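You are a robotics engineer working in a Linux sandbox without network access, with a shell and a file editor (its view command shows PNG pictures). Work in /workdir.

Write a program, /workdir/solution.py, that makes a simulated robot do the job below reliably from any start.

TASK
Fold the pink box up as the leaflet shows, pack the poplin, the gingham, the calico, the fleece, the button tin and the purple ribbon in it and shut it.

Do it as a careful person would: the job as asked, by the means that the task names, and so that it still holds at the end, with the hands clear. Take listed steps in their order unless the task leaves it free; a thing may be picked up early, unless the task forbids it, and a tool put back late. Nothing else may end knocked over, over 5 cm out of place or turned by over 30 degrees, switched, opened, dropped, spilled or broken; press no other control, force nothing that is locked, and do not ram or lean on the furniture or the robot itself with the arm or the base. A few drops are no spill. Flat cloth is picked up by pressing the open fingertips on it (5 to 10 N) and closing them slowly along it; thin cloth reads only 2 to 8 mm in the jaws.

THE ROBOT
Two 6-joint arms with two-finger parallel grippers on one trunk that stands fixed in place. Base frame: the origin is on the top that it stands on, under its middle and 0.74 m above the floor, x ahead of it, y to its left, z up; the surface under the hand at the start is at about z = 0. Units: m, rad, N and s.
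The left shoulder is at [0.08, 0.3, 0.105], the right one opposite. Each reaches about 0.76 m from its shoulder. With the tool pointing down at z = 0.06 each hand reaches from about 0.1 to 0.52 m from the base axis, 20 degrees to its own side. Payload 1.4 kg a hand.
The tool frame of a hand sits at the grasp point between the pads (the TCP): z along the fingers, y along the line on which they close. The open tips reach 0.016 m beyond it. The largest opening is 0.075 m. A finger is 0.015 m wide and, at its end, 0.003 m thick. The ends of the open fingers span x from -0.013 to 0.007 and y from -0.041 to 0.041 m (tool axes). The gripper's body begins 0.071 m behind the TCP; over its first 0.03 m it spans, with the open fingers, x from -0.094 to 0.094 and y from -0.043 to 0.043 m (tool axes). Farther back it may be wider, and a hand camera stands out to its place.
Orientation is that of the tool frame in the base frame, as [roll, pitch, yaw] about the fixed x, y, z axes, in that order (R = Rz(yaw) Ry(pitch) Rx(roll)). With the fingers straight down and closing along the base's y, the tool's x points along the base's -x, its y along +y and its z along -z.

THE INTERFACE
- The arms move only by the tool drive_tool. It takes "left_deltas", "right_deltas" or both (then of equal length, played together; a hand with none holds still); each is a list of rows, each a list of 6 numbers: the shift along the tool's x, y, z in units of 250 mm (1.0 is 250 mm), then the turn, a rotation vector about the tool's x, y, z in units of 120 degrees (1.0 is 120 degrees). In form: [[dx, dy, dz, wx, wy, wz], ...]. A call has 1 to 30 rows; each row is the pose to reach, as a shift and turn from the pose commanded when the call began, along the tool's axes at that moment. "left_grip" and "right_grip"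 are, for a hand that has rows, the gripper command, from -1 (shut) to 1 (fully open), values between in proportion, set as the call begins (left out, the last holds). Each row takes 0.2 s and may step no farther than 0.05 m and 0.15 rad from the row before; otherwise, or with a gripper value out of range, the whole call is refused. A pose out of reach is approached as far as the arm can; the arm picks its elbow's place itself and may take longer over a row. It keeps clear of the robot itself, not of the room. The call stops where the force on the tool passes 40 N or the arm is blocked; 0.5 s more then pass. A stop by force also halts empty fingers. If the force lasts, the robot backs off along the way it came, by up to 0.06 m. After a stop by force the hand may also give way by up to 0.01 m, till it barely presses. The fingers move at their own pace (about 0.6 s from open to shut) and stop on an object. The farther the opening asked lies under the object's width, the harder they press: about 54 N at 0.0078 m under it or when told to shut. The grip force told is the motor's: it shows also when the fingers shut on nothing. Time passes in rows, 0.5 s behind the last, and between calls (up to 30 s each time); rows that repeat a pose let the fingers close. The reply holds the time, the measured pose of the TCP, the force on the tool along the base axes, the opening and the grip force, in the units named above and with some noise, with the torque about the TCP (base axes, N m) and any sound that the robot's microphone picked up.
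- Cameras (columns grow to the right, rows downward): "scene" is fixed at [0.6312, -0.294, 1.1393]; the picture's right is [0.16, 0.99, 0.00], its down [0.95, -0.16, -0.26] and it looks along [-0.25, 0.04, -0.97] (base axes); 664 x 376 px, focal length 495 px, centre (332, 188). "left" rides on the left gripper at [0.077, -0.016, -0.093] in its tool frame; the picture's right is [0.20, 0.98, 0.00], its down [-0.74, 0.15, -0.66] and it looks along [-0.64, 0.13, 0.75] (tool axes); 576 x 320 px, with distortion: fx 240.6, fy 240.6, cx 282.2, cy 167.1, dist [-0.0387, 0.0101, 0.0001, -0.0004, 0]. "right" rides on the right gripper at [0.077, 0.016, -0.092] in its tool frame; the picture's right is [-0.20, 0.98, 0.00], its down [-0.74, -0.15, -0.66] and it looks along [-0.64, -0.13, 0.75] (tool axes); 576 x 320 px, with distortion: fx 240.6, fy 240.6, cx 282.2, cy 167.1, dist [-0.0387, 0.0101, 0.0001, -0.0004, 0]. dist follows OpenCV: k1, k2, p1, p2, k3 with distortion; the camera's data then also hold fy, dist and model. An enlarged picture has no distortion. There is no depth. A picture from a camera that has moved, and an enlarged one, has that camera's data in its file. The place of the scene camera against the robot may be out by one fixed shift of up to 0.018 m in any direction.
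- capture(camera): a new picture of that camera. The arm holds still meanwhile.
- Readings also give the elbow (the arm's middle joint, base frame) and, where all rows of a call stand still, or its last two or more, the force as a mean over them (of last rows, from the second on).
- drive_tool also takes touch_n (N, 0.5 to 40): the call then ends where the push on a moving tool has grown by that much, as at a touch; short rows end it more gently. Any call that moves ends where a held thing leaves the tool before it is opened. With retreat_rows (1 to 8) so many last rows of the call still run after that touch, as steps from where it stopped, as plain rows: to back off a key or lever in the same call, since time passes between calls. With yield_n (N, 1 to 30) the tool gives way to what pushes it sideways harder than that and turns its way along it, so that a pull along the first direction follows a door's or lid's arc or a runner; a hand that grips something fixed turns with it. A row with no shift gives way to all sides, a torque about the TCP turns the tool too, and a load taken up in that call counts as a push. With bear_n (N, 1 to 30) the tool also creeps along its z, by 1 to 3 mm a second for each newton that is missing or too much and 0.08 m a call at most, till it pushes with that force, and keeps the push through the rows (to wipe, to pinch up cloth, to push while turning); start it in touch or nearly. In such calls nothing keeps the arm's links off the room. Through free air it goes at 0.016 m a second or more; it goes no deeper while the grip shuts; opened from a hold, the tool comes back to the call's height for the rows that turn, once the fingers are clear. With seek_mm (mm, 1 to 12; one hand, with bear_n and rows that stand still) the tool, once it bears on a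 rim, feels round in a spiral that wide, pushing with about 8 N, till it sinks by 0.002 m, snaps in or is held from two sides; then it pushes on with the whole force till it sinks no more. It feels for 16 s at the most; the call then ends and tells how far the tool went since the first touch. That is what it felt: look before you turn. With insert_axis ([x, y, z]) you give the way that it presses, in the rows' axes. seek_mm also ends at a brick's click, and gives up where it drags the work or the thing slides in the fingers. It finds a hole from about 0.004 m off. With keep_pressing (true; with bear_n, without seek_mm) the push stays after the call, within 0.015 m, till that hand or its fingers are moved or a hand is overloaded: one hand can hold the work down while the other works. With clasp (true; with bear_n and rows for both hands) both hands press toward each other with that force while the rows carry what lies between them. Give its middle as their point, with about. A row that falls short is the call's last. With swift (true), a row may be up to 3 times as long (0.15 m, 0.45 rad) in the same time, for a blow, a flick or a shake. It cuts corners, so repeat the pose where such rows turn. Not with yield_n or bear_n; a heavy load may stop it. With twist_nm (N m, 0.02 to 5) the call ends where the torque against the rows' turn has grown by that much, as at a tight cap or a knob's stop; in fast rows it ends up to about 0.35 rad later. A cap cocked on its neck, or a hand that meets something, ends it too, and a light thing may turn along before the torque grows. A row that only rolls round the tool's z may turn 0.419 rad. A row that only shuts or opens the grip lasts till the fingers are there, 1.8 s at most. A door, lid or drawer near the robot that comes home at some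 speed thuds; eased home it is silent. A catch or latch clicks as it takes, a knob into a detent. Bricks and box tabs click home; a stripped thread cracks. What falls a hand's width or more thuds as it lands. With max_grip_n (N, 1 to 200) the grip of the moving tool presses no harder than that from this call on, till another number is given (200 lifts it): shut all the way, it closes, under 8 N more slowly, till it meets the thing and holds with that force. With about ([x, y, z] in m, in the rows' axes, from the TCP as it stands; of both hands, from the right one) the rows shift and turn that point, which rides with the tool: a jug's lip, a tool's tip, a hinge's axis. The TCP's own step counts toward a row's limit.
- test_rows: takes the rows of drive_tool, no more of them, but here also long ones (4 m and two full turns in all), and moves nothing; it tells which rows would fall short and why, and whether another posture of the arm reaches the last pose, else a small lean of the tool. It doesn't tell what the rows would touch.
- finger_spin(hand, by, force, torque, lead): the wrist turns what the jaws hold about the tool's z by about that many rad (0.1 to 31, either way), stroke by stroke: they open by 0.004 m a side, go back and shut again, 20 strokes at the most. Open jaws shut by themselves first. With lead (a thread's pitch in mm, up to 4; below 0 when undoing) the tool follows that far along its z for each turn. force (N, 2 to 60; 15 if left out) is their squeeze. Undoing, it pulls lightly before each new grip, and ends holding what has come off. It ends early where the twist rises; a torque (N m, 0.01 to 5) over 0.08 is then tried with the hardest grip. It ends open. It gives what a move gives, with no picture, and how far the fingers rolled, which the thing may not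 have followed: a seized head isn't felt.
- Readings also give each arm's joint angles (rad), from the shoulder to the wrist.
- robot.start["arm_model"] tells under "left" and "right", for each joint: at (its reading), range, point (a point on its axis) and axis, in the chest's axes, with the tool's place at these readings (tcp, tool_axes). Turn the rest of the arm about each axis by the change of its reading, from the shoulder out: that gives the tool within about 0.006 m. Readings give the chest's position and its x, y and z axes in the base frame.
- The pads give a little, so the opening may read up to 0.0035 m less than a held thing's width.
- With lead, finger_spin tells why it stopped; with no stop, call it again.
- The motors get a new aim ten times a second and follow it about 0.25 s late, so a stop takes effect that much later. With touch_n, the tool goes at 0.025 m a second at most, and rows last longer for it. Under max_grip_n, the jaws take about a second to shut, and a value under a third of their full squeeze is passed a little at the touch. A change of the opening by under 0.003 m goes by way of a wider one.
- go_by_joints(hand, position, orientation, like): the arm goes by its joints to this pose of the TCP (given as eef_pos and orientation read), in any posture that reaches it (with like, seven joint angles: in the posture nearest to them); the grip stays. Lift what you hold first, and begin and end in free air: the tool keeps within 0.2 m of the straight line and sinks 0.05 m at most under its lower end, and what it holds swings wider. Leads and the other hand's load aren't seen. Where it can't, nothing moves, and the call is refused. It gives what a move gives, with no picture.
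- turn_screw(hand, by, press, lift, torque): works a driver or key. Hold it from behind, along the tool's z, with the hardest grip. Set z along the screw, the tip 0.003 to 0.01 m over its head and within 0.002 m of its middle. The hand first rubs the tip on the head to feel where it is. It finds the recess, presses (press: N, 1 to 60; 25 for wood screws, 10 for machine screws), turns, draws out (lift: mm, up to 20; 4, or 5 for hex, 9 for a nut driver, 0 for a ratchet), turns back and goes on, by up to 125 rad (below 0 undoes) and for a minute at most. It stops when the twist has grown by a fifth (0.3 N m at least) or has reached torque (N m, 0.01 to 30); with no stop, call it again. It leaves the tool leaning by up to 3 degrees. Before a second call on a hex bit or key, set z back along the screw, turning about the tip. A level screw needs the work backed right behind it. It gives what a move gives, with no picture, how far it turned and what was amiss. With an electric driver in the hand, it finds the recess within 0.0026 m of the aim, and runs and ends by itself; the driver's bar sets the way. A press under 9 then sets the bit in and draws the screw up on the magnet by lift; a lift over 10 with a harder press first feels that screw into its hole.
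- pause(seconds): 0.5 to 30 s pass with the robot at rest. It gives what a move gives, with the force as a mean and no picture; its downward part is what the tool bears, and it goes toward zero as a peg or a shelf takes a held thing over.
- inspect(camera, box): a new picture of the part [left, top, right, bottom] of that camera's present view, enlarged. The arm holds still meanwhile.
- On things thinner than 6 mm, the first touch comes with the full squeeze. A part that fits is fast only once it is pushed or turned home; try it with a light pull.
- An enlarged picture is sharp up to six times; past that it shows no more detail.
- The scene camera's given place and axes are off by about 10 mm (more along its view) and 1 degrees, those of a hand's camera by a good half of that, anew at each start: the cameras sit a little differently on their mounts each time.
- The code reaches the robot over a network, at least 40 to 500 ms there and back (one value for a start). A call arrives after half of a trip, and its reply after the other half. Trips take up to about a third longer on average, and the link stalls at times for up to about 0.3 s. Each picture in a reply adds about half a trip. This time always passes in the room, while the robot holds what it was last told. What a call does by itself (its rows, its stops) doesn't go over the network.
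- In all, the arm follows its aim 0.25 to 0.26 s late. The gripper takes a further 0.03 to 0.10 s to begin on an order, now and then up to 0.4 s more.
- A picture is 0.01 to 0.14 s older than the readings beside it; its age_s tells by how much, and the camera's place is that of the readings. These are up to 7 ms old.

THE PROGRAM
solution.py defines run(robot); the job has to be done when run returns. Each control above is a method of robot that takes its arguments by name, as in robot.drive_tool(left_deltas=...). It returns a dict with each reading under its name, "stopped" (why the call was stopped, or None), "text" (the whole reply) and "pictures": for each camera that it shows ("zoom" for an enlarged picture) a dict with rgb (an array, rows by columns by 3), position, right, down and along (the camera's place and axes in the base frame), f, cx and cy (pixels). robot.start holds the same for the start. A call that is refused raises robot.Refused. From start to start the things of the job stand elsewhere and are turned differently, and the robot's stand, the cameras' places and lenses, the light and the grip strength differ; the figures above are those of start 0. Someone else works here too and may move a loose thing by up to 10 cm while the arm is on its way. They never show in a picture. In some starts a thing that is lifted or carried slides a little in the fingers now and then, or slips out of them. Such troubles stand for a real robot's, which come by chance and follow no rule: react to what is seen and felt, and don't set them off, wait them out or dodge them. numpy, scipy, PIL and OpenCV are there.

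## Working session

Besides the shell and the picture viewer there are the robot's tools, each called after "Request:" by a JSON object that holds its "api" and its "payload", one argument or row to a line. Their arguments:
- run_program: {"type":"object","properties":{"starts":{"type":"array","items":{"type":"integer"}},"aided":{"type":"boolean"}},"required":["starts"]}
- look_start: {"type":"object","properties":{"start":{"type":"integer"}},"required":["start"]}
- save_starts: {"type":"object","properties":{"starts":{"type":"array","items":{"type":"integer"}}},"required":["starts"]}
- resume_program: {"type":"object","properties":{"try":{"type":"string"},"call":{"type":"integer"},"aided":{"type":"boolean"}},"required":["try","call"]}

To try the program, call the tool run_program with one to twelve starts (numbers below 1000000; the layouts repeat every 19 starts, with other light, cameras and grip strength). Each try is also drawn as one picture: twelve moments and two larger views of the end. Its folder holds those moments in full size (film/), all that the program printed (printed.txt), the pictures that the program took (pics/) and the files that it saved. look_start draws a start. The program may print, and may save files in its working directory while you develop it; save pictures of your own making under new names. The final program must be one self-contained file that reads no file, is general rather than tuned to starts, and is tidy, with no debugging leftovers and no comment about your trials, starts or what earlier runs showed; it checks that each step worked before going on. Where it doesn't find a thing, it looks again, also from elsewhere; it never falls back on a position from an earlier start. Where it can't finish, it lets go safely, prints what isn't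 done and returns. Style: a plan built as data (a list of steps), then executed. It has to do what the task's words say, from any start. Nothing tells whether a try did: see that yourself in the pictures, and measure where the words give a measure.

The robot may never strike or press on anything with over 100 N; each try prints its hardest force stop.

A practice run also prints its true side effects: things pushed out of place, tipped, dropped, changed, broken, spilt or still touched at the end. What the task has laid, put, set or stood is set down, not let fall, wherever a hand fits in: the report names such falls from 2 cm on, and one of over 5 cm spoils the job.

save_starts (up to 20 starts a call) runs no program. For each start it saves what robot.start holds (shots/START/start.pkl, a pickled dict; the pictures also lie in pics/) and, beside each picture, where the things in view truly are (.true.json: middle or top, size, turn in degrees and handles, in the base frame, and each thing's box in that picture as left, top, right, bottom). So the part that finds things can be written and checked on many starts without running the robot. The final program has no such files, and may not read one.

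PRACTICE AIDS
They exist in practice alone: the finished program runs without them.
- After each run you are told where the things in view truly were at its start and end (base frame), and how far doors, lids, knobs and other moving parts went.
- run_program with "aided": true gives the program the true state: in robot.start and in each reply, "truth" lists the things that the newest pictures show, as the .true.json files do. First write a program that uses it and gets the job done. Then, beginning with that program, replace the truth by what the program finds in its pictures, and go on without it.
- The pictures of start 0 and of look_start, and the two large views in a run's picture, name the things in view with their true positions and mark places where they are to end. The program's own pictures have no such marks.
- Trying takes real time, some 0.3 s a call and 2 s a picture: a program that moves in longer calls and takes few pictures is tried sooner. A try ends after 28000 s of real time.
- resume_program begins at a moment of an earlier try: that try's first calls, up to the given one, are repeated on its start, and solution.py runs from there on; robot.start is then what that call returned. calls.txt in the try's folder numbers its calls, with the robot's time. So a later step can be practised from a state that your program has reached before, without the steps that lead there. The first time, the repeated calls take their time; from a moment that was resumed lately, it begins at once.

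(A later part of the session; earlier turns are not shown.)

```bash
cd /workdir && cat src/e_calibrate.py src/f_job.py dev/harness.py dev/mk.sh dev/dry.py dev/lg.sh dev/st.py
```

```text
# ---------------------------------------------------------------- finding the blank, calibrating the arms

MAP_CORNER, MAP_SIZE, MAP_CELL = vec(-0.25, -0.95), np.array([300, 400]), 4 * MM
FINGER_APEX = mm((6.4, 39.3, 15.5), (6.4, -39.3, 15.5))


def find_blank(scene):
    """The flat blank's pose in the scene camera's picture, and the share of it that shows."""
    evidence = scene.from_above(1.0 * scene.pink - 2.0 * scene.green, MAP_CORNER, MAP_SIZE, MAP_CELL)
    half, middle = 62, mm(0, 60, 0)
    best = (-np.inf, None)
    for yaw in range(0, 360, 2):
        shape = np.zeros((2 * half + 1,) * 2, np.float32)
        for panel in PANELS.values():
            corners = ((panel.outline - middle) @ rot(Z * yaw).T)[:, :2] / MAP_CELL + half
            cv2.fillPoly(shape, [np.int32(16 * corners)], 1, shift=4)
        _, score, _, cell = cv2.minMaxLoc(cv2.matchTemplate(evidence, shape / shape.sum(), cv2.TM_CCORR))
        if score > best[0]:
            best = (score, flat(*(MAP_CORNER + (vec(*cell) + half) * MAP_CELL), yaw) @ pose(-middle))
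    return best[1], best[0]


def calibration_poses(arm, T, count):
    """Safe and very different postures from which the hand's camera sees most of the flat blank."""
    rim = apply(T, np.vstack([panel.outline for panel in PANELS.values()]))
    postures = []
    for x, y, z, yaw, roll, lean in itertools.product(
            (0.27, 0.35, 0.43), rim[:, 1].mean() + vec(-0.16, -0.08, 0, 0.08, 0.16, 0.24), (0.09, 0.14),
            range(-175, 126, 25), (-40, -20, 0, 20, 40), (-40, -20, 0, 25)):
        P = pose((x, y, z), rot(Z * yaw) @ rot(-Y * lean) @ rot(X * roll) @ DOWN)
        local = apply(inv(P @ arm.mount), rim)
        u, v = (local[:, :2] / np.maximum(local[:, 2:], 1e-3)).T
        hull = apply(P, HAND_HULL)
        shown = np.mean((abs(u) < 1.1) & (v > -0.65) & (v < 0.3))
        if shown > 0.35 and (hull.min(0) > (0.19, -0.65, 0.055)).all() and arm.slack(P) > 0.08:
            postures.append((-shown, *arm.joints(P)))
    if len(postures) < count:
        raise Failed("the blank cannot be looked at from enough sides")
    postures = np.array(sorted(postures))[:8 * count, 1:]
    chosen = [postures[norm(postures - postures.mean(0)).argmax()]]
    while len(chosen) < count:
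        chosen.append(postures[norm(postures[:, None] - chosen).min(1).argmax()])
    tour = [arm.joints(arm.goal)]
    while chosen:
        tour.append(chosen.pop(norm(chosen - tour[-1]).argmin()))
    return [arm.true_pose(q) for q in tour[1:]]


def roughly_placed(pictures, T):
    """The blank's pose, shifted to where one hand's pictures agree with it best."""
    for size in (20, 7):
        T = max((pose(size * mm(a, b, 0)) @ T for a in range(-2, 3) for b in range(-2, 3)),
                key=lambda P: Box(P).agreement(pictures))
    return T


def camera_over_blank(picture, T):
    """The camera's pose in the flat blank's frame, and a matrix that weighs errors of that pose."""
    blank = Box(np.eye(4))
    guess = inv(T) @ picture.camera

    def agreement(camera):
        picture.camera = camera
        return blank.agreement([picture])

    for size in (3, 1):
        guess = max((guess @ pose(R=rot(size * vec(a, b, 0))) for a in range(-2, 3) for b in range(-2, 3)), key=agreement)
    picture.camera = guess
    for reach in (20, 14, 10, 6, 4, 4):
        _, points, planes = blank.outline_matches(picture, reach)
        if len(points) < 70:
            return None
        local = apply(inv(picture.camera), points)
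        fit = least_squares(lambda x: (apply(inv(pose(x[:3] * MM, rot(x[3:]))), local) * planes).sum(1),
                            np.zeros(6), loss="cauchy", f_scale=reach / 5)
        picture.camera = picture.camera @ pose(fit.x[:3] * MM, rot(fit.x[3:]))
    if np.mean(abs(fit.fun) < 0.7) < 0.8:
        return None
    spread = 0.25 * np.linalg.inv(fit.jac.T @ fit.jac + 1e-6 * np.eye(6)) + np.diag([0.4 ** 2] * 3 + [0.12 ** 2] * 3)
    return picture.camera, np.linalg.cholesky(np.linalg.inv(spread)).T


def scene_camera(picture, T):
    """The scene camera's pose, corrected so that it sees the flat blank where the hands found it."""
    blank = Box(find_blank(picture)[0]).fitted([picture], {}, 5)
    given = picture.camera = T @ inv(blank.T) @ picture.camera
    _, points, planes = Box(T).outline_matches(picture, 4)
    moved = lambda x: pose(x[:3] * MM) @ turned(T[:3, 3], x[3:]) @ given
    misfit = lambda x: np.r_[(apply(inv(moved(x)), points) * planes).sum(1), x / vec(10, 10, 30, 1, 1, 1)]
    return moved(least_squares(misfit, np.zeros(6), loss="cauchy", f_scale=0.5).x)


def finger_apexes(pictures, mount):
    """The pixels of the two open fingertips, which stand still in all pictures of a hand's camera."""
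    light = np.exp(np.percentile([picture.light for picture in pictures], 70, axis=0))
    local = apply(inv(mount), FINGER_APEX)
    apexes = []
    for u, v in np.int32(pictures[0].centre + pictures[0].f * local[:, :2] / local[:, 2:]):
        patch = cv2.resize(light[v - 40:v + 50, u - 45:u + 45], None, fx=4, fy=4, interpolation=cv2.INTER_CUBIC)
        labels = cv2.connectedComponents(np.uint8(patch < (np.percentile(patch, 3) + np.median(patch)) / 2))[1]
        rows, columns = np.nonzero(labels == np.bincount(labels[labels > 0]).argmax())
        apexes.append(vec(u - 45, v - 40) + vec(columns[rows < rows.min() + 12].mean(), rows.min()) / 4 - 0.375)
    return np.array(apexes)


def fit_arm(arm, pictures, T):
    """Fit the arm's base, joint offsets and camera mount to its pictures of the flat blank, lying at T."""
    apexes = finger_apexes(pictures, arm.mount)
    rough = roughly_placed(pictures, T)
    sights = [(picture.joints + arm.sag(picture.joints), camera_over_blank(picture, rough)) for picture in pictures]
    sights = [(q, inv(T @ found[0]), found[1]) for q, found in sights if found]
    if len(sights) < 0.6 * len(pictures):
        raise Failed(f"the {arm.side} camera does not find the blank")
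    spread = vec(30, 30, 8, 0.5, 1.5, 3, 0.01, 0.7, 0.7, 3, 3, 3, 8, 8, 8, 0.5, 0.5, 0.5)

    def unpack(x):
        return (pose(x[:3] * MM) @ turned(T[:3, 3], x[3:6]), x[6:12] * DEG,
                pose(x[12:15] * MM) @ arm.mount @ pose(R=rot(x[15:])))

    def misfit(x):
        base, offset, mount = unpack(x)
        errors = [(weight, seen @ base @ arm.chain(q + offset)[2] @ mount) for q, seen, weight in sights]
        local = apply(inv(mount), FINGER_APEX)
        tips = pictures[0].centre + pictures[0].f * local[:, :2] / local[:, 2:] - apexes
        return np.concatenate([weight @ np.r_[E[:3, 3] / MM, rotvec(E[:3, :3])] for weight, E in errors]
                              + [tips.ravel() / 0.6, x / spread])

    fit = least_squares(misfit, np.zeros(18), x_scale=spread)
    fit = least_squares(misfit, fit.x, x_scale=spread, loss="cauchy", f_scale=2.5)
    if np.mean(abs(fit.fun) < 3) < 0.85:
        raise Failed(f"the {arm.side} camera's pictures of the blank disagree")
    arm.base, arm.offset, arm.mount = unpack(fit.x)
    arm.goal = arm.true_pose(arm.solve(arm.command))
    return fit


# ---------------------------------------------------------------- the job

class Job:
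    def __init__(self, robot):
        self.body = Body(robot)
        self.left, self.right = self.body.arms
        self.home = {arm.side: arm.joints(arm.goal) for arm in self.body.arms}
        self.box = None

    def park(self, arm):
        q = self.home[arm.side] + vec(-0.9 if arm is self.right else 0, 0, 0, 0, 0, 0)
        self.body.travel(arm, arm.true_pose(q), above=90)

    def calibrate(self):
        body = self.body
        T, share = find_blank(body.picture())
        for arm, count in ((self.right, 12), (self.left, 9)):
            pictures = []
            for P in calibration_poses(arm, T, count):
                body.travel(arm, P, above=50, gap=OPEN)
                pictures.append(body.picture(arm))
            if arm is self.right:
                T = roughly_placed(pictures, T)
            fit = fit_arm(arm, pictures, T)
            log(arm.side, (len(fit.fun) - 22) // 6, fit.x, np.sqrt(np.mean(fit.fun ** 2)), fit.fun[-22:-18])
            self.park(arm)
        body.scene_camera = scene_camera(body.picture(), T)
        self.box = Box(T)

    # ---- looking

    def look(self, arm, doubt=None, moved=10):
        picture = self.body.picture(arm)
        self.box = self.box.fitted([picture], doubt or {}, moved)
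        return picture

    # ---- poses on the box

    def on_panel(self, box, name, along, depth, lean, flip, lift=0):
        """The hand with a panel between its pads, the tips depth mm from the crease and along mm along it."""
        panel = PANELS[name]
        R = axes_along(-panel.way, flip * panel.axis) @ rot(-Y * lean)
        point = panel.crease + (along * panel.axis + depth * panel.way) * MM
        return pose(Z * lift * MM) @ box.frames()[name] @ tip_at(point, R)

    @staticmethod
    def choose(arm, options, way, enough=0.15):
        """The first option whose way the arm follows with ease, or else the one that suits it best."""
        rated = []
        for option in options:
            rated.append((min(arm.slack(T) for T in way(option)), option))
            if rated[-1][0] > enough:
                break
        slack, option = max(rated, key=lambda entry: entry[0])
        if slack < 0.01:
            raise Failed(f"the work is out of the {arm.side} arm's reach")
        return option

    def pin(self, point, force=6):
        """Hold the box down with the left hand's fingertips on a point of it."""
        arm, point = self.left, apply(self.box.T, point)
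        out = unit((point - arm.foot) * vec(1, 1, 0))
        at = lambda lean, z: tip_at(point + Z * z * MM, axes_along(out * np.tan(lean * DEG) - Z, -out))
        way = lambda lean: [at(lean, 60), at(lean, 15)] + [arm.pressing(at(lean, 0), -Z * f) for f in (0, force / 2, force)]
        way = way(self.choose(arm, range(10, 46, 2), way))
        self.body.travel(arm, way[0], gap=0)
        self.body.move(arm, way[1:], step=20, rest=1)
        self.unpin_way = way[::-1]

    def unpin(self):
        self.body.move(self.left, self.unpin_way, step=25)
        self.park(self.left)


import builtins, pickle, glob, os, traceback
np.set_printoptions(precision=2,suppress=True,linewidth=220)
def log(*a):
    with open('log.txt','a') as f: builtins.print(*[round(float(x),2) if isinstance(x,(float,np.floating)) else x for x in a],file=f)
AB={'left side':'LS','right side':'RS','left front ear':'LFE','right front ear':'RFE','front wall':'FW','wall top':'WT','inner wall':'IW','left back ear':'LBE','right back ear':'RBE','back wall':'BW','lid':'LID','left wing':'LW','right wing':'RW','flap':'FL'}
TN={'left wing':'left lid wing','right wing':'right lid wing','flap':'lid flap'}
class Spy:
    n=0; truth={}; fresh=set(); job=None; k=0
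    def __init__(s,robot): s.r=robot; s.start=robot.start; s.Refused=robot.Refused
    def __getattr__(s,k):
        def f(**kw):
            r=getattr(s.r,k)(**kw); Spy.n+=1
            if k=='drive_tool': Spy.fresh=set()
            if r.get('truth'): Spy.truth={**Spy.truth,**{t['name']:t for t in r['truth']}}; Spy.fresh|={t['name'] for t in r['truth']}
            if r.get('stopped'): log('STOP',Spy.n,r['stopped'][:150])
            for l in r['text'].split('\n'):
                if 'out of reach' in l or 'sound' in l or 'click' in l or 'thud' in l: log('NOTE',Spy.n,l[:200])
            return r
        return f
def tang(n):
    k='pink box '+TN.get(n,n); return Spy.truth[k]['now'] if k in Spy.fresh else None
def tr():
    t=Spy.truth.get('pink box'); s='T[%s %s %s]'%(t['centre'],t['yaw'],t['tilt']) if t and 'pink box' in Spy.fresh else ''
    return s+''.join(' %s%.0f'%(a,tang(n)) for n,a in AB.items() if tang(n) is not None and abs(tang(n))>1.5)
def est(b):
    return 'E[%s %.1f %s]'%(b.T[:3,3]*1e3,yaw_of(b.T),getattr(b,'support',''))+''.join(' %s%.0f'%(a,b.angles[n])+('~%.0f'%b.doubt[n] if getattr(b,'doubt',{}).get(n,0)>1.5 else '') for n,a in AB.items() if abs(b.angles[n])>1.5)
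def show(arm,tag='',T=None):
    B=Spy.job.box.T; T=arm.goal if T is None else T
    log(tag,arm.side[0],'tip',np.round(apply(inv(B)@arm.now,TIP)*1e3,1),'err',np.round(B[:3,:3].T@(apply(arm.now,TIP)-apply(T,TIP))*1e3,1),np.round(B[:3,:3].T@rotvec(arm.now[:3,:3]@T[:3,:3].T),1),'F',np.round(B[:3,:3].T@arm.force,1),'M',np.round(B[:3,:3].T@arm.torque,2),'gap %.1f'%arm.gap,tr())
def draw(box,pic,tag=''):
    im=np.ascontiguousarray(np.clip(pic.rgb,0,255).astype(np.uint8)[...,::-1]); fr=box.frames()
    for n,p in PANELS.items():
        c=in_front(pic.camera,apply(fr[n],p.outline))
        if len(c)>2: cv2.polylines(im,[np.int32(16*pic.project(c)[0])],True,(255,0,0),1,cv2.LINE_AA,4)
    return im
_fitted=Box.fitted
def _fit(self,pictures,doubt,moved=10,**k):
    b=_fitted(self,pictures,doubt,moved,**k); log(' fit',Spy.n,est(b),'|',tr())
    for i,p in enumerate(pictures): cv2.imwrite('fit_%04d_%d.png'%(Spy.n,i),draw(b,p))
    pickle.dump(dict(T=self.T,angles=self.angles,doubt=doubt,moved=moved,k=k,pics=[dict(rgb=np.clip(p.rgb+.5,0,255).astype(np.uint8),f=p.f,cx=p.centre[0]+.5,cy=p.centre[1]+.5,position=p.camera[:3,3],right=p.camera[:3,0],down=p.camera[:3,1],along=p.camera[:3,2]) for p in pictures],truth={n:tang(n) for n in AB},out=(b.T,b.angles)),open('fit_%04d.pkl'%Spy.n,'wb'))
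    return b
Box.fitted=_fit
_slack=Arm.slack
def why(arm,Ts): log('# why',[(round(float(arm.slack(T)),2),int(np.argmin(np.minimum(arm.joints(T)-JOINT_LOW,JOINT_HIGH-arm.joints(T))))+1) for T in Ts])
def checkpoint(job,i,name):
    robot=job.body.robot; r=robot.pause(seconds=0.5); job.body.robot=None
    pickle.dump((i,Spy.n,Spy.truth,flatten(job)),open('state_%s_%s.pkl'%(r['clock'],r['right_eef_pos'][0]),'wb')); job.body.robot=robot
    log('== done',i,name,'call',Spy.n,'t',r['clock'])
def flatten(job):
    d={k:v for k,v in job.__dict__.items() if k not in('body','left','right','box')}
    return d,job.left.__dict__,job.right.__dict__,job.box.__dict__,{k:v for k,v in job.body.__dict__.items() if k not in('left','right','arms','robot')}
def restore(robot):
    fs=sorted(glob.glob('/workdir/runs/*/state_*.pkl'),key=lambda f:(abs(float(f.split('state_')[1].split('_')[0])-robot.start['clock'])+100*abs(float(f[:-4].split('_')[-1])-robot.start['right_eef_pos'][0]),-os.path.getmtime(f)))
    i,Spy.n,Spy.truth,(d,l,r,b,bd)=pickle.load(open(fs[0],'rb')); log('resumed',fs[0][14:],robot.start['clock'])
    def mk(c,d): o=c.__new__(c); o.__dict__.update(d); return o
    job=mk(Job,d); job.left,job.right,job.box,job.body=mk(Arm,l),mk(Arm,r),mk(Box,b),mk(Body,bd)
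    job.body.robot=robot; job.body.left,job.body.right=job.body.arms=job.left,job.right
    return job,i+1
def run(robot):
    robot=Spy(robot)
    job,first=restore(robot) if robot.start.get('clock',0)>1 else (Job(robot),0)
    Spy.job=job
    try:
        for i,step in enumerate(PLAN):
            if i>=(globals().get('FIRST') or first if first else 0):
                execute(job,step) if 'execute' in globals() else step[0](job,*step[1:])
                checkpoint(job,i,getattr(step[0],'__name__',step[0]))
    except Exception: log('Trace',' < '.join('%s:%s'%(f.name,f.line[:70]) for f in traceback.extract_tb(__import__('sys').exc_info()[2])[:0:-1]),'\n',traceback.format_exc().splitlines()[-1])
#!/bin/bash
cd /workdir; cat src/[a-y]_*.py dev/harness.py $@ > solution.py; python3 -m py_compile solution.py
# kinematic dry run: dry.py RUN CALL
import sys,glob,pickle,os
src=open('/workdir/solution.py').read(); os.makedirs('/tmp/dry',exist_ok=True); os.chdir('/tmp/dry')
exec(compile(src,'/workdir/solution.py','exec'))
f=[f for f in glob.glob(f'/workdir/runs/{sys.argv[1]}*/state_*.pkl') if pickle.load(open(f,'rb'))[1]==int(sys.argv[2])][0]
i,n,_,(d,l,r,b,bd)=pickle.load(open(f,'rb')); ST=pickle.load(open('/workdir/shots/15/start.pkl','rb'))
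class Mock:
    Refused=RuntimeError
    def __init__(s):
        s.T={'left':l['command'],'right':r['command']}; s.g={'left':.075,'right':.075}; s.t=float(f.split('state_')[1].split('_')[0]); s.start=s.rep(); s.start['right_eef_pos'][0]=float(f[:-4].split('_')[-1])
    def rep(s):
        o=dict(stopped=None,text='',clock=round(s.t,1))
        for h,T in s.T.items(): o.update({h+'_eef_pos':list(T[:3,3]),h+'_orientation':Rotation.from_matrix(T[:3,:3]).as_euler('xyz'),h+'_force':[0,0,0],h+'_torque':[0,0,0],h+'_finger_gap':s.g[h]})
        return o
    def drive_tool(s,**k):
        for h in s.T:
            if h+'_deltas' in k: x=np.array(k[h+'_deltas'][-1]); s.T[h]=s.T[h]@pose(x[:3]*.25,rot(x[3:]*120)); s.t+=.2*len(k[h+'_deltas'])+.7
            if h+'_grip' in k: s.g[h]=max(.002,(k[h+'_grip']+1)*.0375)
        return s.rep()
    def pause(s,seconds): s.t+=seconds; return s.rep()
    def capture(s,camera): return dict(pictures=ST['pictures'],text='')
Box.fitted=lambda s,*a,**k:s.changed({'back wall':10} if 12<s.angles['back wall']<20 else {})
_log=log
def log(*a):
    if len(sys.argv)>3 or str(a[0]).startswith(('Trace','==','#')) or 'Error' in str(a[0]) or 'Failed' in str(a[0]): print(*a)
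run(Mock())
#!/bin/bash
# log of last run + sheet: lg.sh [glob cols scale first last]
cd /workdir; d=$(ls -dt runs/* | head -1); echo $d; sed "$HIDE" $d/log.txt | cut -c1-260
[ -n "$1" ] && python3 dev/sheet.py pics/a.png ${2:-3} ${3:-0.75} $(ls $d/$1*.png | grep -v /000_ | sed -n ${4:-1},${5:-12}p)
true
# load a checkpoint for offline kinematics: from st import *
import glob,pickle,os
os.makedirs('/tmp/dry',exist_ok=True)
exec(compile(open('/workdir/solution.py').read(),'/workdir/solution.py','exec')); os.chdir('/tmp/dry')
def state(run,call):
    f=[f for f in glob.glob(f'/workdir/runs/{run}*/state_*.pkl') if pickle.load(open(f,'rb'))[1]==call][0]
    class R: start=dict(clock=float(f.split('state_')[1].split('_')[0]),right_eef_pos=[float(f[:-4].split('_')[-1])])
    return restore(R)[0]
def lim(arm,Ts):
    s=[(arm.slack(T),int(np.argmin(np.minimum(arm.joints(T)-JOINT_LOW,JOINT_HIGH-arm.joints(T))))+1) for T in Ts]; return '%5.2f/%d'%min(s)
```

```bash
cd /workdir && for f in clash x1 y1 y2 y3 y4 y5 y6; do echo "#### $f"; cat dev/$f.py; done
```

```text
#### clash
# offline hand model: signed distance (mm, approximate) of points given in the tool frame
def hand_sdf(p,gap,side):
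    x,y,z=(p*1e3).T; box=lambda *a:np.max(a,0)
    t=np.interp(z,[-50,-12,16],[23,6,3]); ay=abs(y)-gap/2; xl=np.interp(z,[-52,-44,-35,16],[-95,-68,-52,-7])
    cy=-18 if side=='left' else 18
    return np.array([box(z-16,-70-z,x-6.5,(xl-x)*.72,-ay,ay-t),box(z+63,-88-z,x-6.5,-96-x,abs(y)-43),box(z+87,-215-z,np.hypot(x+44,y)-np.where(z<-140,50,30)),
        np.sqrt((x-85)**2+(y-cy)**2+(z+110)**2)-18,box(x-85,-20-x,np.hypot(y-cy*(x+44)/129,z+118)-6)])
PARTS=['finger','plate','motor','camera','stalk']
def panel_points(P,step=4e-3):
    lo,hi=P.outline.min(0),P.outline.max(0); g=np.array([(a,b,lo[2]) for a in np.arange(lo[0]+step/2,hi[0],step) for b in np.arange(lo[1]+step/2,hi[1],step)])
    c=np.float32(P.outline[:,:2]); return np.vstack([g[[cv2.pointPolygonTest(c,(float(a),float(b)),False)>0 for a,b,_ in g]],P.rim,P.outline])
PP={n:panel_points(P) for n,P in PANELS.items()}
def clash(arm,T,gap,box,skip=()):
    fr=box.frames(); r=[]
    for n in PANELS:
        d=hand_sdf(apply(inv(T)@fr[n],PP[n]),gap,arm.side).min(1)-1.5
        if n in skip: d[0]=99
        r.append((round(float(d.min())),AB.get(n,n),PARTS[d.argmin()]))
    hull=mm(*[(x,s*y,z) for s in(-1,1) for x,y,z in((6.5,gap/2+3,16),(-7,gap/2+3,16),(-95,gap/2+23,-52),(6.5,gap/2+23,-50),(-95,43,-87),(6.5,43,-87),(-95,43,-65),(6.5,43,-65),(100,30,-105),(88,30,-95))])
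    r.append((round(float(apply(T,hull)[:,2].min()*1e3)),'table',''))
    return sorted(r)[:2]
#### x1
def drag(j,target,F=10,step=20,k0=.5,lean=5,pt=mm(0,50,0)):
    arm=j.right; b=j.body; A=flat(*j.box.T[:2,3],yaw_of(j.box.T)); d=wrap(yaw_of(target)-yaw_of(A))
    u=unit(apply(target,pt)-apply(A,pt))
    def ps(t,z,f,k=0,e=0):
        p=apply(A,pt)*(1-t)+apply(target,pt)*t+e
        return arm.pressing(tip_at(p+Z*z*MM,rot(Z*d*(t-.5))@rot(-Y*lean)@DOWN),-Z*f+u*f*k)
    b.travel(arm,ps(0,25,0),above=25,gap=OPEN)
    b.move(arm,[ps(0,3,0),ps(0,3,F/2),ps(0,3,F)]+[ps(t,3,F,k0) for t in np.linspace(0,1,5)],step=step,rest=1); show(arm,'dragged',ps(1,3,0))
    tip=apply(arm.now,TIP)
    b.move(arm,[ps(1,3,0),ps(1,50,0)]); 
    j.box=Box(find_blank(b.picture())[0]); j.look(None,moved=5)
    log(F,step,k0,lean,'tip moved',1e3*(tip-apply(A,pt)),'blank',1e3*(apply(j.box.T,pt)-apply(A,pt)),d,wrap(yaw_of(j.box.T)-yaw_of(A)))
def lk(j):
    j.body.travel(j.right,pose((.3,-.32,.12),rot(-Y*5)@DOWN)); j.look(j.right,moved=5)
def hold(j,name,angle,along,depth,lean,dz=0,flip=1):
    p=PANELS[name]; F=j.box.changed({name:angle}).frames()[name]
    R=axes_along(-p.way,flip*p.axis)@rot(-Y*lean)
    return pose(Z*dz*MM)@F@tip_at(p.crease+(along*p.axis+depth*p.way)*MM,R)
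def side(j,name):
    arm=j.right; b=j.body; s=PANELS[name].axis[1]
    ps=lambda a,d,dz=0: hold(j,name,a,-40*s,d,35,dz,s)
    log([round(arm.slack(ps(a,12)),2) for a in (40,60,90,120,145)],arm.slack(ps(40,55)))
    b.travel(arm,ps(40,28,30),above=20)
    b.move(arm,[ps(40,28),ps(40,6)],step=15,rest=1); show(arm,'in'); b.picture(arm)
    b.move(arm,[ps(40,12,1)],gap=0,rest=4); show(arm,'shut'); b.picture(arm)
    a0=40
    for a in (40,60,90,110,130,145):
        b.move(arm,[ps(x,12,1) for x in np.linspace(a0,a,6)],rest=2); show(arm,a)
        b.grip(arm,OPEN); b.picture(arm); log('  open',tr())
        if a<145: b.grip(arm,0)
        a0=a
    b.move(arm,[ps(130,20),ps(110,70)]); log(tr())
    b.robot.pause(seconds=30); b.picture(); log('  30s',tr())
PLAN=[(Job.calibrate,),(drag,flat(.45,-.32,90),16),(drag,flat(.35,-.32,90),10),(drag,flat(.45,-.32,90),10,7),(drag,flat(.45,-.42,90),10),(drag,flat(.43,-.36,130),10),(drag,flat(.45,-.32,90),10,20,.5,25),(drag,flat(.527,-.32,90),12,10,.6,25),(drag,flat(.53,-.32,90),12,10,.6),(lk,),(side,'left side')]
#### y1
def seen(j,arm,tag=''): j.body.picture(arm); log(tag,tr())
def adopt(j):
    for n in AB:
        if tang(n) is not None: j.box.angles[n]=tang(n)
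def zoom(j,pt=mm(0,0,20),w=70):
    p=j.body.picture(); u,v=p.project(apply(j.box.T,pt))[0]
    if hasattr(j.body.robot.r,'inspect'): j.body.robot.inspect(camera='scene',box=[int(max(0,u-w)),int(max(0,v-w*.56)),int(min(663,u+w)),int(min(375,v+w*.56))])
def view(j,moved=10,at=None):
    b=j.body; c=j.box.T[:3,3]
    b.travel(j.right,at if at is not None else b.within_reach(j.right,pose((max(.25,c[0]-.1),c[1],.125),rot(-Y*5)@DOWN)),gap=OPEN)
    s=b.picture(); adopt(j); p=b.picture(j.right); adopt(j)
    j.box=j.box.fitted([s,p],{n:3 for n,a in j.box.angles.items() if abs(a)>3},moved)
def side(j,name,then):
    arm=j.right; b=j.body; s=PANELS[name].axis[1]; A=j.box.T; W=flat(.41,-.33,90)
    def ps(lean,T,a,d,lift=0): return j.on_panel(Box(T,{**j.box.angles,name:a}),name,-40*s,d,lean,s,lift)
    ways=lambda l:([ps(l,A,40,28,30),ps(l,A,40,28),ps(l,A,40,3)],[ps(l,A,40,15,1)],[ps(l,A,50,15,8),ps(l,W,70,15,8)]+[ps(l,W,a,16,1) for a in range(80,145,9)],[ps(l,W,a,16,2) for a in (130,115,100)]+[ps(l,W,90,16,8),ps(l,then,90,16,8),ps(l,then,82,16,1)],[ps(l,then,82,50)])
    l=j.choose(arm,range(10,40,2),lambda l:sum(ways(l),[])); w=ways(l); log('# lean',l)
    b.travel(arm,w[0][0],above=20,gap=OPEN); b.move(arm,w[0],step=15,rest=1)
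    b.move(arm,w[1],gap=0,rest=4); show(arm,'shut')
    b.move(arm,w[2],step=25,rest=1); show(arm,'over'); b.robot.pause(seconds=15)
    b.move(arm,w[3],step=25,rest=1); b.grip(arm,20); b.move(arm,w[4])
    j.box=Box(then,{**j.box.angles,name:78}); view(j)
def ears(j,end,pin,top=150):
    arm=j.right; b=j.body
    b.travel(arm,b.within_reach(arm,pose((.48,-.42,.1),DOWN)),gap=0)
    j.pin(pin); show(j.left,'pin')
    for sd in ('left','right'):
        name=f'{sd} {end} ear'; P=PANELS[name]
        F=lambda a:j.box.changed({name:a}).frames()[name]
        pt=lambda a,off=8.5:apply(F(a),P.crease+P.way*.028-Z*off*MM)
        w=F(top)[:3,:3]@P.way; yaw=wrap(np.arctan2(w[1],w[0])/DEG,180)
        way=lambda l:[tip_at(p,rot(-Y*l)@rot(Z*yaw)@DOWN) for p in [pt(0,22)+Z*.04,pt(0,22)]+[pt(a) for a in np.linspace(0,top,12)]+[pt(top-30),pt(top-50),pt(top-60)+Z*.04]]
        l=j.choose(arm,range(0,40,3),way); way=way(l); log('# lean',l,yaw)
        b.travel(arm,way[0]); b.move(arm,way[1:-3],step=12,rest=3); show(arm,'pushed'); seen(j,arm)
        b.move(arm,way[-3:],step=15); seen(j,arm,'free'); j.box.angles[name]=75
    j.unpin(); view(j)
PLAN=[None]*10+[(side,'left side',flat(.541,-.33,90)),(side,'right side',flat(.41,-.33,90)),(ears,'front',mm(90,170,3))]
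#### y2
def carry(j,name,along,stops,depth=16):
    arm=j.right; b=j.body; A=j.box.T; a0=j.box.angles[name]
    path=[A]
    for S in stops: path+=[between(path[-1],S,t) for t in np.linspace(0,1,5)[1:]]
    def ways(o):
        l,f=o; ps=lambda T,d,lift=0,a=a0: j.on_panel(Box(T,{**j.box.angles,name:a}),name,along,d,l,f,lift)
        return [ps(A,60),ps(A,depth)],[ps(T,depth,5) for T in path]+[ps(path[-1],depth)],[ps(path[-1],60)]
    o=j.choose(arm,[(l,f) for l in (0,10,-10,20,-20) for f in (1,-1)],lambda o:sum(ways(o),[])); w=ways(o); log('# carry',o)
    b.travel(arm,w[0][0],gap=30); b.move(arm,w[0],step=20); b.grip(arm,0); show(arm,'shut')
    b.move(arm,w[1],step=25,turn=6,rest=1); b.grip(arm,30); b.move(arm,w[2])
    j.box=Box(path[-1],j.box.angles); view(j)
def probe(j,arm,Ts,tag=''):
    if not hasattr(j.body.robot.r,'test_rows'): return
    ds=[inv(arm.command)@arm.chain(arm.joints(T))[2] for T in Ts]
    r=j.body.robot.test_rows(**{arm.side+'_deltas':[np.r_[T[:3,3]/.25,rotvec(T[:3,:3])/120].tolist() for T in ds]})
    log('probe',tag,r['text'][:600],list(r))
def pin2(j,point,force=6,spin=90):
    arm,point=j.left,apply(j.box.T,point); out=unit((point-arm.foot)*vec(1,1,0))
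    at=lambda lean,z: tip_at(point+Z*z*MM,axes_along(out*np.tan(lean*DEG)-Z,-out)@rot(Z*spin))
    way=lambda lean:[at(lean,50),at(lean,15)]+[arm.pressing(at(lean,0),-Z*f) for f in (0,force/2,force)]
    l=j.choose(arm,range(34,56,2),way); way=way(l); log('# pin lean',l)
    j.body.travel(arm,way[0],gap=0); j.body.move(arm,way[1:],step=20,rest=1); j.unpin_way=way[::-1]
def ears(j,end,pin,top=155,F=2):
    arm=j.right; b=j.body
    b.travel(arm,b.within_reach(arm,pose((.35,-.45,.1),DOWN)),gap=0)
    pin2(j,pin); show(j.left,'pin')
    for sd in ('left','right'):
        name=f'{sd} {end} ear'; P=PANELS[name]
        Fr=lambda a:j.box.changed({name:a}).frames()[name]
        pt=lambda a,off=6:apply(Fr(a),P.crease+P.way*.030-Z*off*MM)
        def way(o):
            R=rot(X*o[1])@rot(Z*o[0])@DOWN
            return [tip_at(p,R) for p in (pt(0,22)+Z*.04,pt(0,22))]+[arm.pressing(tip_at(pt(a),R),Fr(a)[:3,2]*F*min(1,a/90)) for a in np.linspace(0,top,12)]+[tip_at(p,R) for p in (pt(top-30),pt(top-50),pt(top-60)+Z*.04)]
        o=j.choose(arm,[(90,10),(80,10),(70,0)],way); way=way(o); log('# opt',o)
        probe(j,arm,way,name)
        b.travel(arm,way[0]); b.move(arm,way[1:8],step=12,rest=1); show(arm,'half',tip_at(pt(top*5/11),way[0][:3,:3])); seen(j,arm)
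        b.move(arm,way[8:-3],step=12,rest=3); show(arm,'pushed',tip_at(pt(top),way[0][:3,:3])); seen(j,arm); seen(j,j.left)
        b.move(arm,way[-3:],step=15); seen(j,arm,'free'); j.box.angles[name]=75
    j.unpin(); view(j)
PLAN=[None]*12+[(carry,'right side',-40,[flat(.48,-.33,100),flat(.46,-.35,150),flat(.35,-.36,180)]),(ears,'front',mm(0,-135,3))]
#### y3
def on_ear(box,name,flip,lean,up,out=37):
    """tips `up` mm from the side's crease, flip=1: tool +x toward the ear's crease"""
    P=PANELS[name]; S=PANELS[P.parent]
    R=axes_along(-S.way-P.way*np.tan(lean*DEG),-flip*P.way)
    return box.frames()[name]@tip_at(vec(S.crease[0],P.crease[1],P.crease[2])+(S.way*up+P.way*out)*MM,R)
def ear(j,name,top=150,sa=86,hold=10,pitch=3):
    arm=j.right; b=j.body; sd=PANELS[name].parent; s0=j.box.angles[sd]; a0=j.box.angles[name]
    def ways(o):
        ps=lambda a,s,up,p=0: on_ear(Box(j.box.T@turned(PANELS[name].crease,PANELS[name].axis*p),{**j.box.angles,name:a,sd:s}),name,*o,up)
        return [ps(a0,s0,55),ps(a0,s0,15)],[ps(a,sa,15,pitch) for a in np.linspace(a0,top,13)],[ps(a,s0,15) for a in np.linspace(top,93,7)[1:]],[ps(93,s0,55)]
    o=j.choose(arm,[(1,0),(-1,15),(-1,10),(-1,0)],lambda o:sum(ways(o),[]),.08); w=ways(o); log('# ear',o)
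    b.travel(arm,w[0][0],gap=24,above=45); b.move(arm,w[0],step=20); b.grip(arm,0); show(arm,'shut')
    b.move(arm,w[1],turn=7,rest=1); show(arm,'turn'); b.robot.pause(seconds=hold)
    b.move(arm,w[2],rest=1); show(arm,'back'); b.grip(arm,24); b.move(arm,w[3])
    j.box.angles[name]=89; view(j,20)
PLAN=[None]*13+[(ear,'right front ear'),(ear,'left front ear')]
#### y4
def prebend(j,name='left front ear',top=62):
    arm=j.right; b=j.body; sd=PANELS[name].parent; s0=j.box.angles[sd]; a0=j.box.angles[name]; P=PANELS['front wall']
    ps=lambda a,s,up,p=0: on_ear(Box(j.box.T@turned(P.crease,-P.axis*p),{**j.box.angles,name:a,sd:s}),name,-1,10,up)
    b.travel(arm,ps(a0,s0,55),gap=24,above=45); b.move(arm,[ps(a0,s0,12)],step=20); b.grip(arm,0); show(arm,'shut')
    b.move(arm,[arm.pressing(ps(92,88,12,p),-Z*3*min(1,p/25)) for p in (5,25,45,top)],turn=5,rest=1); show(arm,top,ps(92,88,12,top))
    b.robot.pause(seconds=12)
    b.move(arm,[ps(90,88,12,p) for p in (40,25,10)]+[ps(a0,s0,12)],rest=1); b.grip(arm,16); b.move(arm,[ps(a0,s0,55)])
    j.box.angles['front wall']=30; view(j,20)
def fw(j,top=97,lean=10,D=27):
    arm=j.right; b=j.body; name='front wall'; a0=j.box.angles[name]; h=max(a0+2,29)
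    def ps(a,d,h=None):
        T=j.on_panel(j.box.changed({name:a}),name,0,d,lean,-1)
        return T if h is None else tip_at(apply(T,TIP),ps(h,d)[:3,:3])
    b.travel(arm,ps(a0,105,h),gap=24,above=45)
    b.move(arm,[ps(a0,50,h),ps(a0+2,D,h)],step=12,rest=1); show(arm,'in')
    b.grip(arm,0); show(arm,'shut')
    b.move(arm,[arm.pressing(ps(a,D),-Z*1.5) for a in (40,55,70,85,top)],turn=5,rest=1); show(arm,top,ps(top,D)); b.robot.pause(seconds=20)
    b.move(arm,[ps(a,D) for a in (80,65,52)],rest=1); b.grip(arm,24); b.move(arm,[ps(52,105)])
    j.box.angles[name]=50; view(j,10)
PLAN=[None]*15+[(prebend,),(fw,)]
#### y5
def wt(j,lean=10,th=68,w=78):
    arm=j.right; b=j.body; a0=j.box.angles['front wall']
    ps=lambda a,w,d=2: j.on_panel(j.box.changed({'front wall':a,'wall top':w}),'wall top',0,d,lean,-1)
    why(arm,[ps(a0,0,60),arm.pressing(ps(th,w),-Z*3)])
    b.travel(arm,ps(a0,0,60),gap=24,above=60); b.move(arm,[ps(a0,0)],step=15); b.grip(arm,0); show(arm,'shut')
    for t in (.3,.6,1): b.move(arm,[arm.pressing(ps(th,w*t),-Z*3)],turn=5,rest=1); show(arm,t,ps(th,w*t))
    b.move(arm,[ps(a0,w/2)],turn=5,rest=1); b.grip(arm,24); b.move(arm,[ps(a0,w/2,60)])
    j.box.angles['wall top']=w/2; view(j,10)
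def roll(j,lean=5):
    arm=j.right; b=j.body; a0=j.box.angles['front wall']; w0=j.box.angles['wall top']
    def ps(a,w,i,h,g,f,back=False,off=0):
        F=j.box.changed({'front wall':a,'wall top':w,'inner wall':i}).frames()['inner wall']
        R=j.on_panel(j.box.changed({'front wall':h}),'front wall',0,0,lean,-1)[:3,:3]
        tool=mm(0,-g/2-6,6) if back else mm(0,-g/2-(3 if a+w+i-h<90 else 0),16)
        return arm.pressing(tip_at(apply(F,mm(0,-154 if back else -144,0))+Z*off*MM,R,tool),-Z*f,tool)
    G=50
    b.travel(arm,ps(a0,w0,0,130,G,0,True,20),gap=G,above=90)
    for s in [(a0,w0,0,130,G,1,True,-4),(a0-2,56,3,130,G,3.5,True),(58,68,5,130,G,4.5,True),(78,66,5,130,G,4.5,True),(92,66,5,120,G,4.5),(92,76,8,110,G,5),(90,90,10,95,G,6),(90,90,25,90,G,7)]:
        b.move(arm,[ps(*s)],step=8,turn=4,gap=s[4],rest=1)
    R=j.on_panel(j.box.changed({'front wall':90}),'front wall',0,0,lean,-1)[:3,:3]
    pd=lambda y,z,g,f: arm.pressing(tip_at(apply(j.box.T,mm(0,y,z)),R,mm(0,-g/2,16)),-Z*f)
    for s in [(-40,20,40,6),(-40,10,38,6),(-40,3,38,6),(-46,3,27,3),(-52,3,20,1),(-58,3,14,1),(-63,3,9,1)]:
        b.move(arm,[pd(*s)],step=8,gap=s[2],rest=2); show(arm,s,pd(*s[:3],0)); b.picture(arm)
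    b.grip(arm,0); show(arm,'squeezed'); b.grip(arm,24); b.move(arm,[ps(90,90,90,90,8,0,False,50)])
    j.box=j.box.changed({'front wall':90,'wall top':90,'inner wall':90}); view(j)
PLAN=[None]*16+[(fw,91),(wt,),(roll,)]
#### y6
def press_side(j,name,top=154,along=0):
    arm=j.right; b=j.body; s=PANELS[name].axis[1]; a0=j.box.angles[name]
    ps=lambda l,a,d,lift=0: j.on_panel(j.box.changed({name:a}),name,along,d,l,s,lift)
    ways=lambda l:([ps(l,a0,55),ps(l,a0,19)],[arm.pressing(ps(l,a,19),-Z*1) for a in np.linspace(a0,top,8)],[ps(l,a,19) for a in np.linspace(top,92,6)[1:]],[ps(l,92,55)])
    l=j.choose(arm,range(0,20,2),lambda l:sum(ways(l),[])); w=ways(l); log('# lean',l)
    b.travel(arm,w[0][0],gap=24,above=50); b.move(arm,w[0],step=20); b.grip(arm,0)
    b.move(arm,w[1],rest=1); show(arm,'over'); b.robot.pause(seconds=15); b.move(arm,w[2],rest=1); b.grip(arm,24); b.move(arm,w[3])
    j.box.angles[name]=89; view(j)
PLAN=[None]*15+[(ear,'right front ear',150,88),(lambda j:(j.box.angles.update({'left front ear':-19}),ear(j,'left front ear',150,85)),),(carry,'left side',0,[flat(.35,-.39,183)]),(prebend,),(fw,91),(wt,10,62,84),(roll,)]
```

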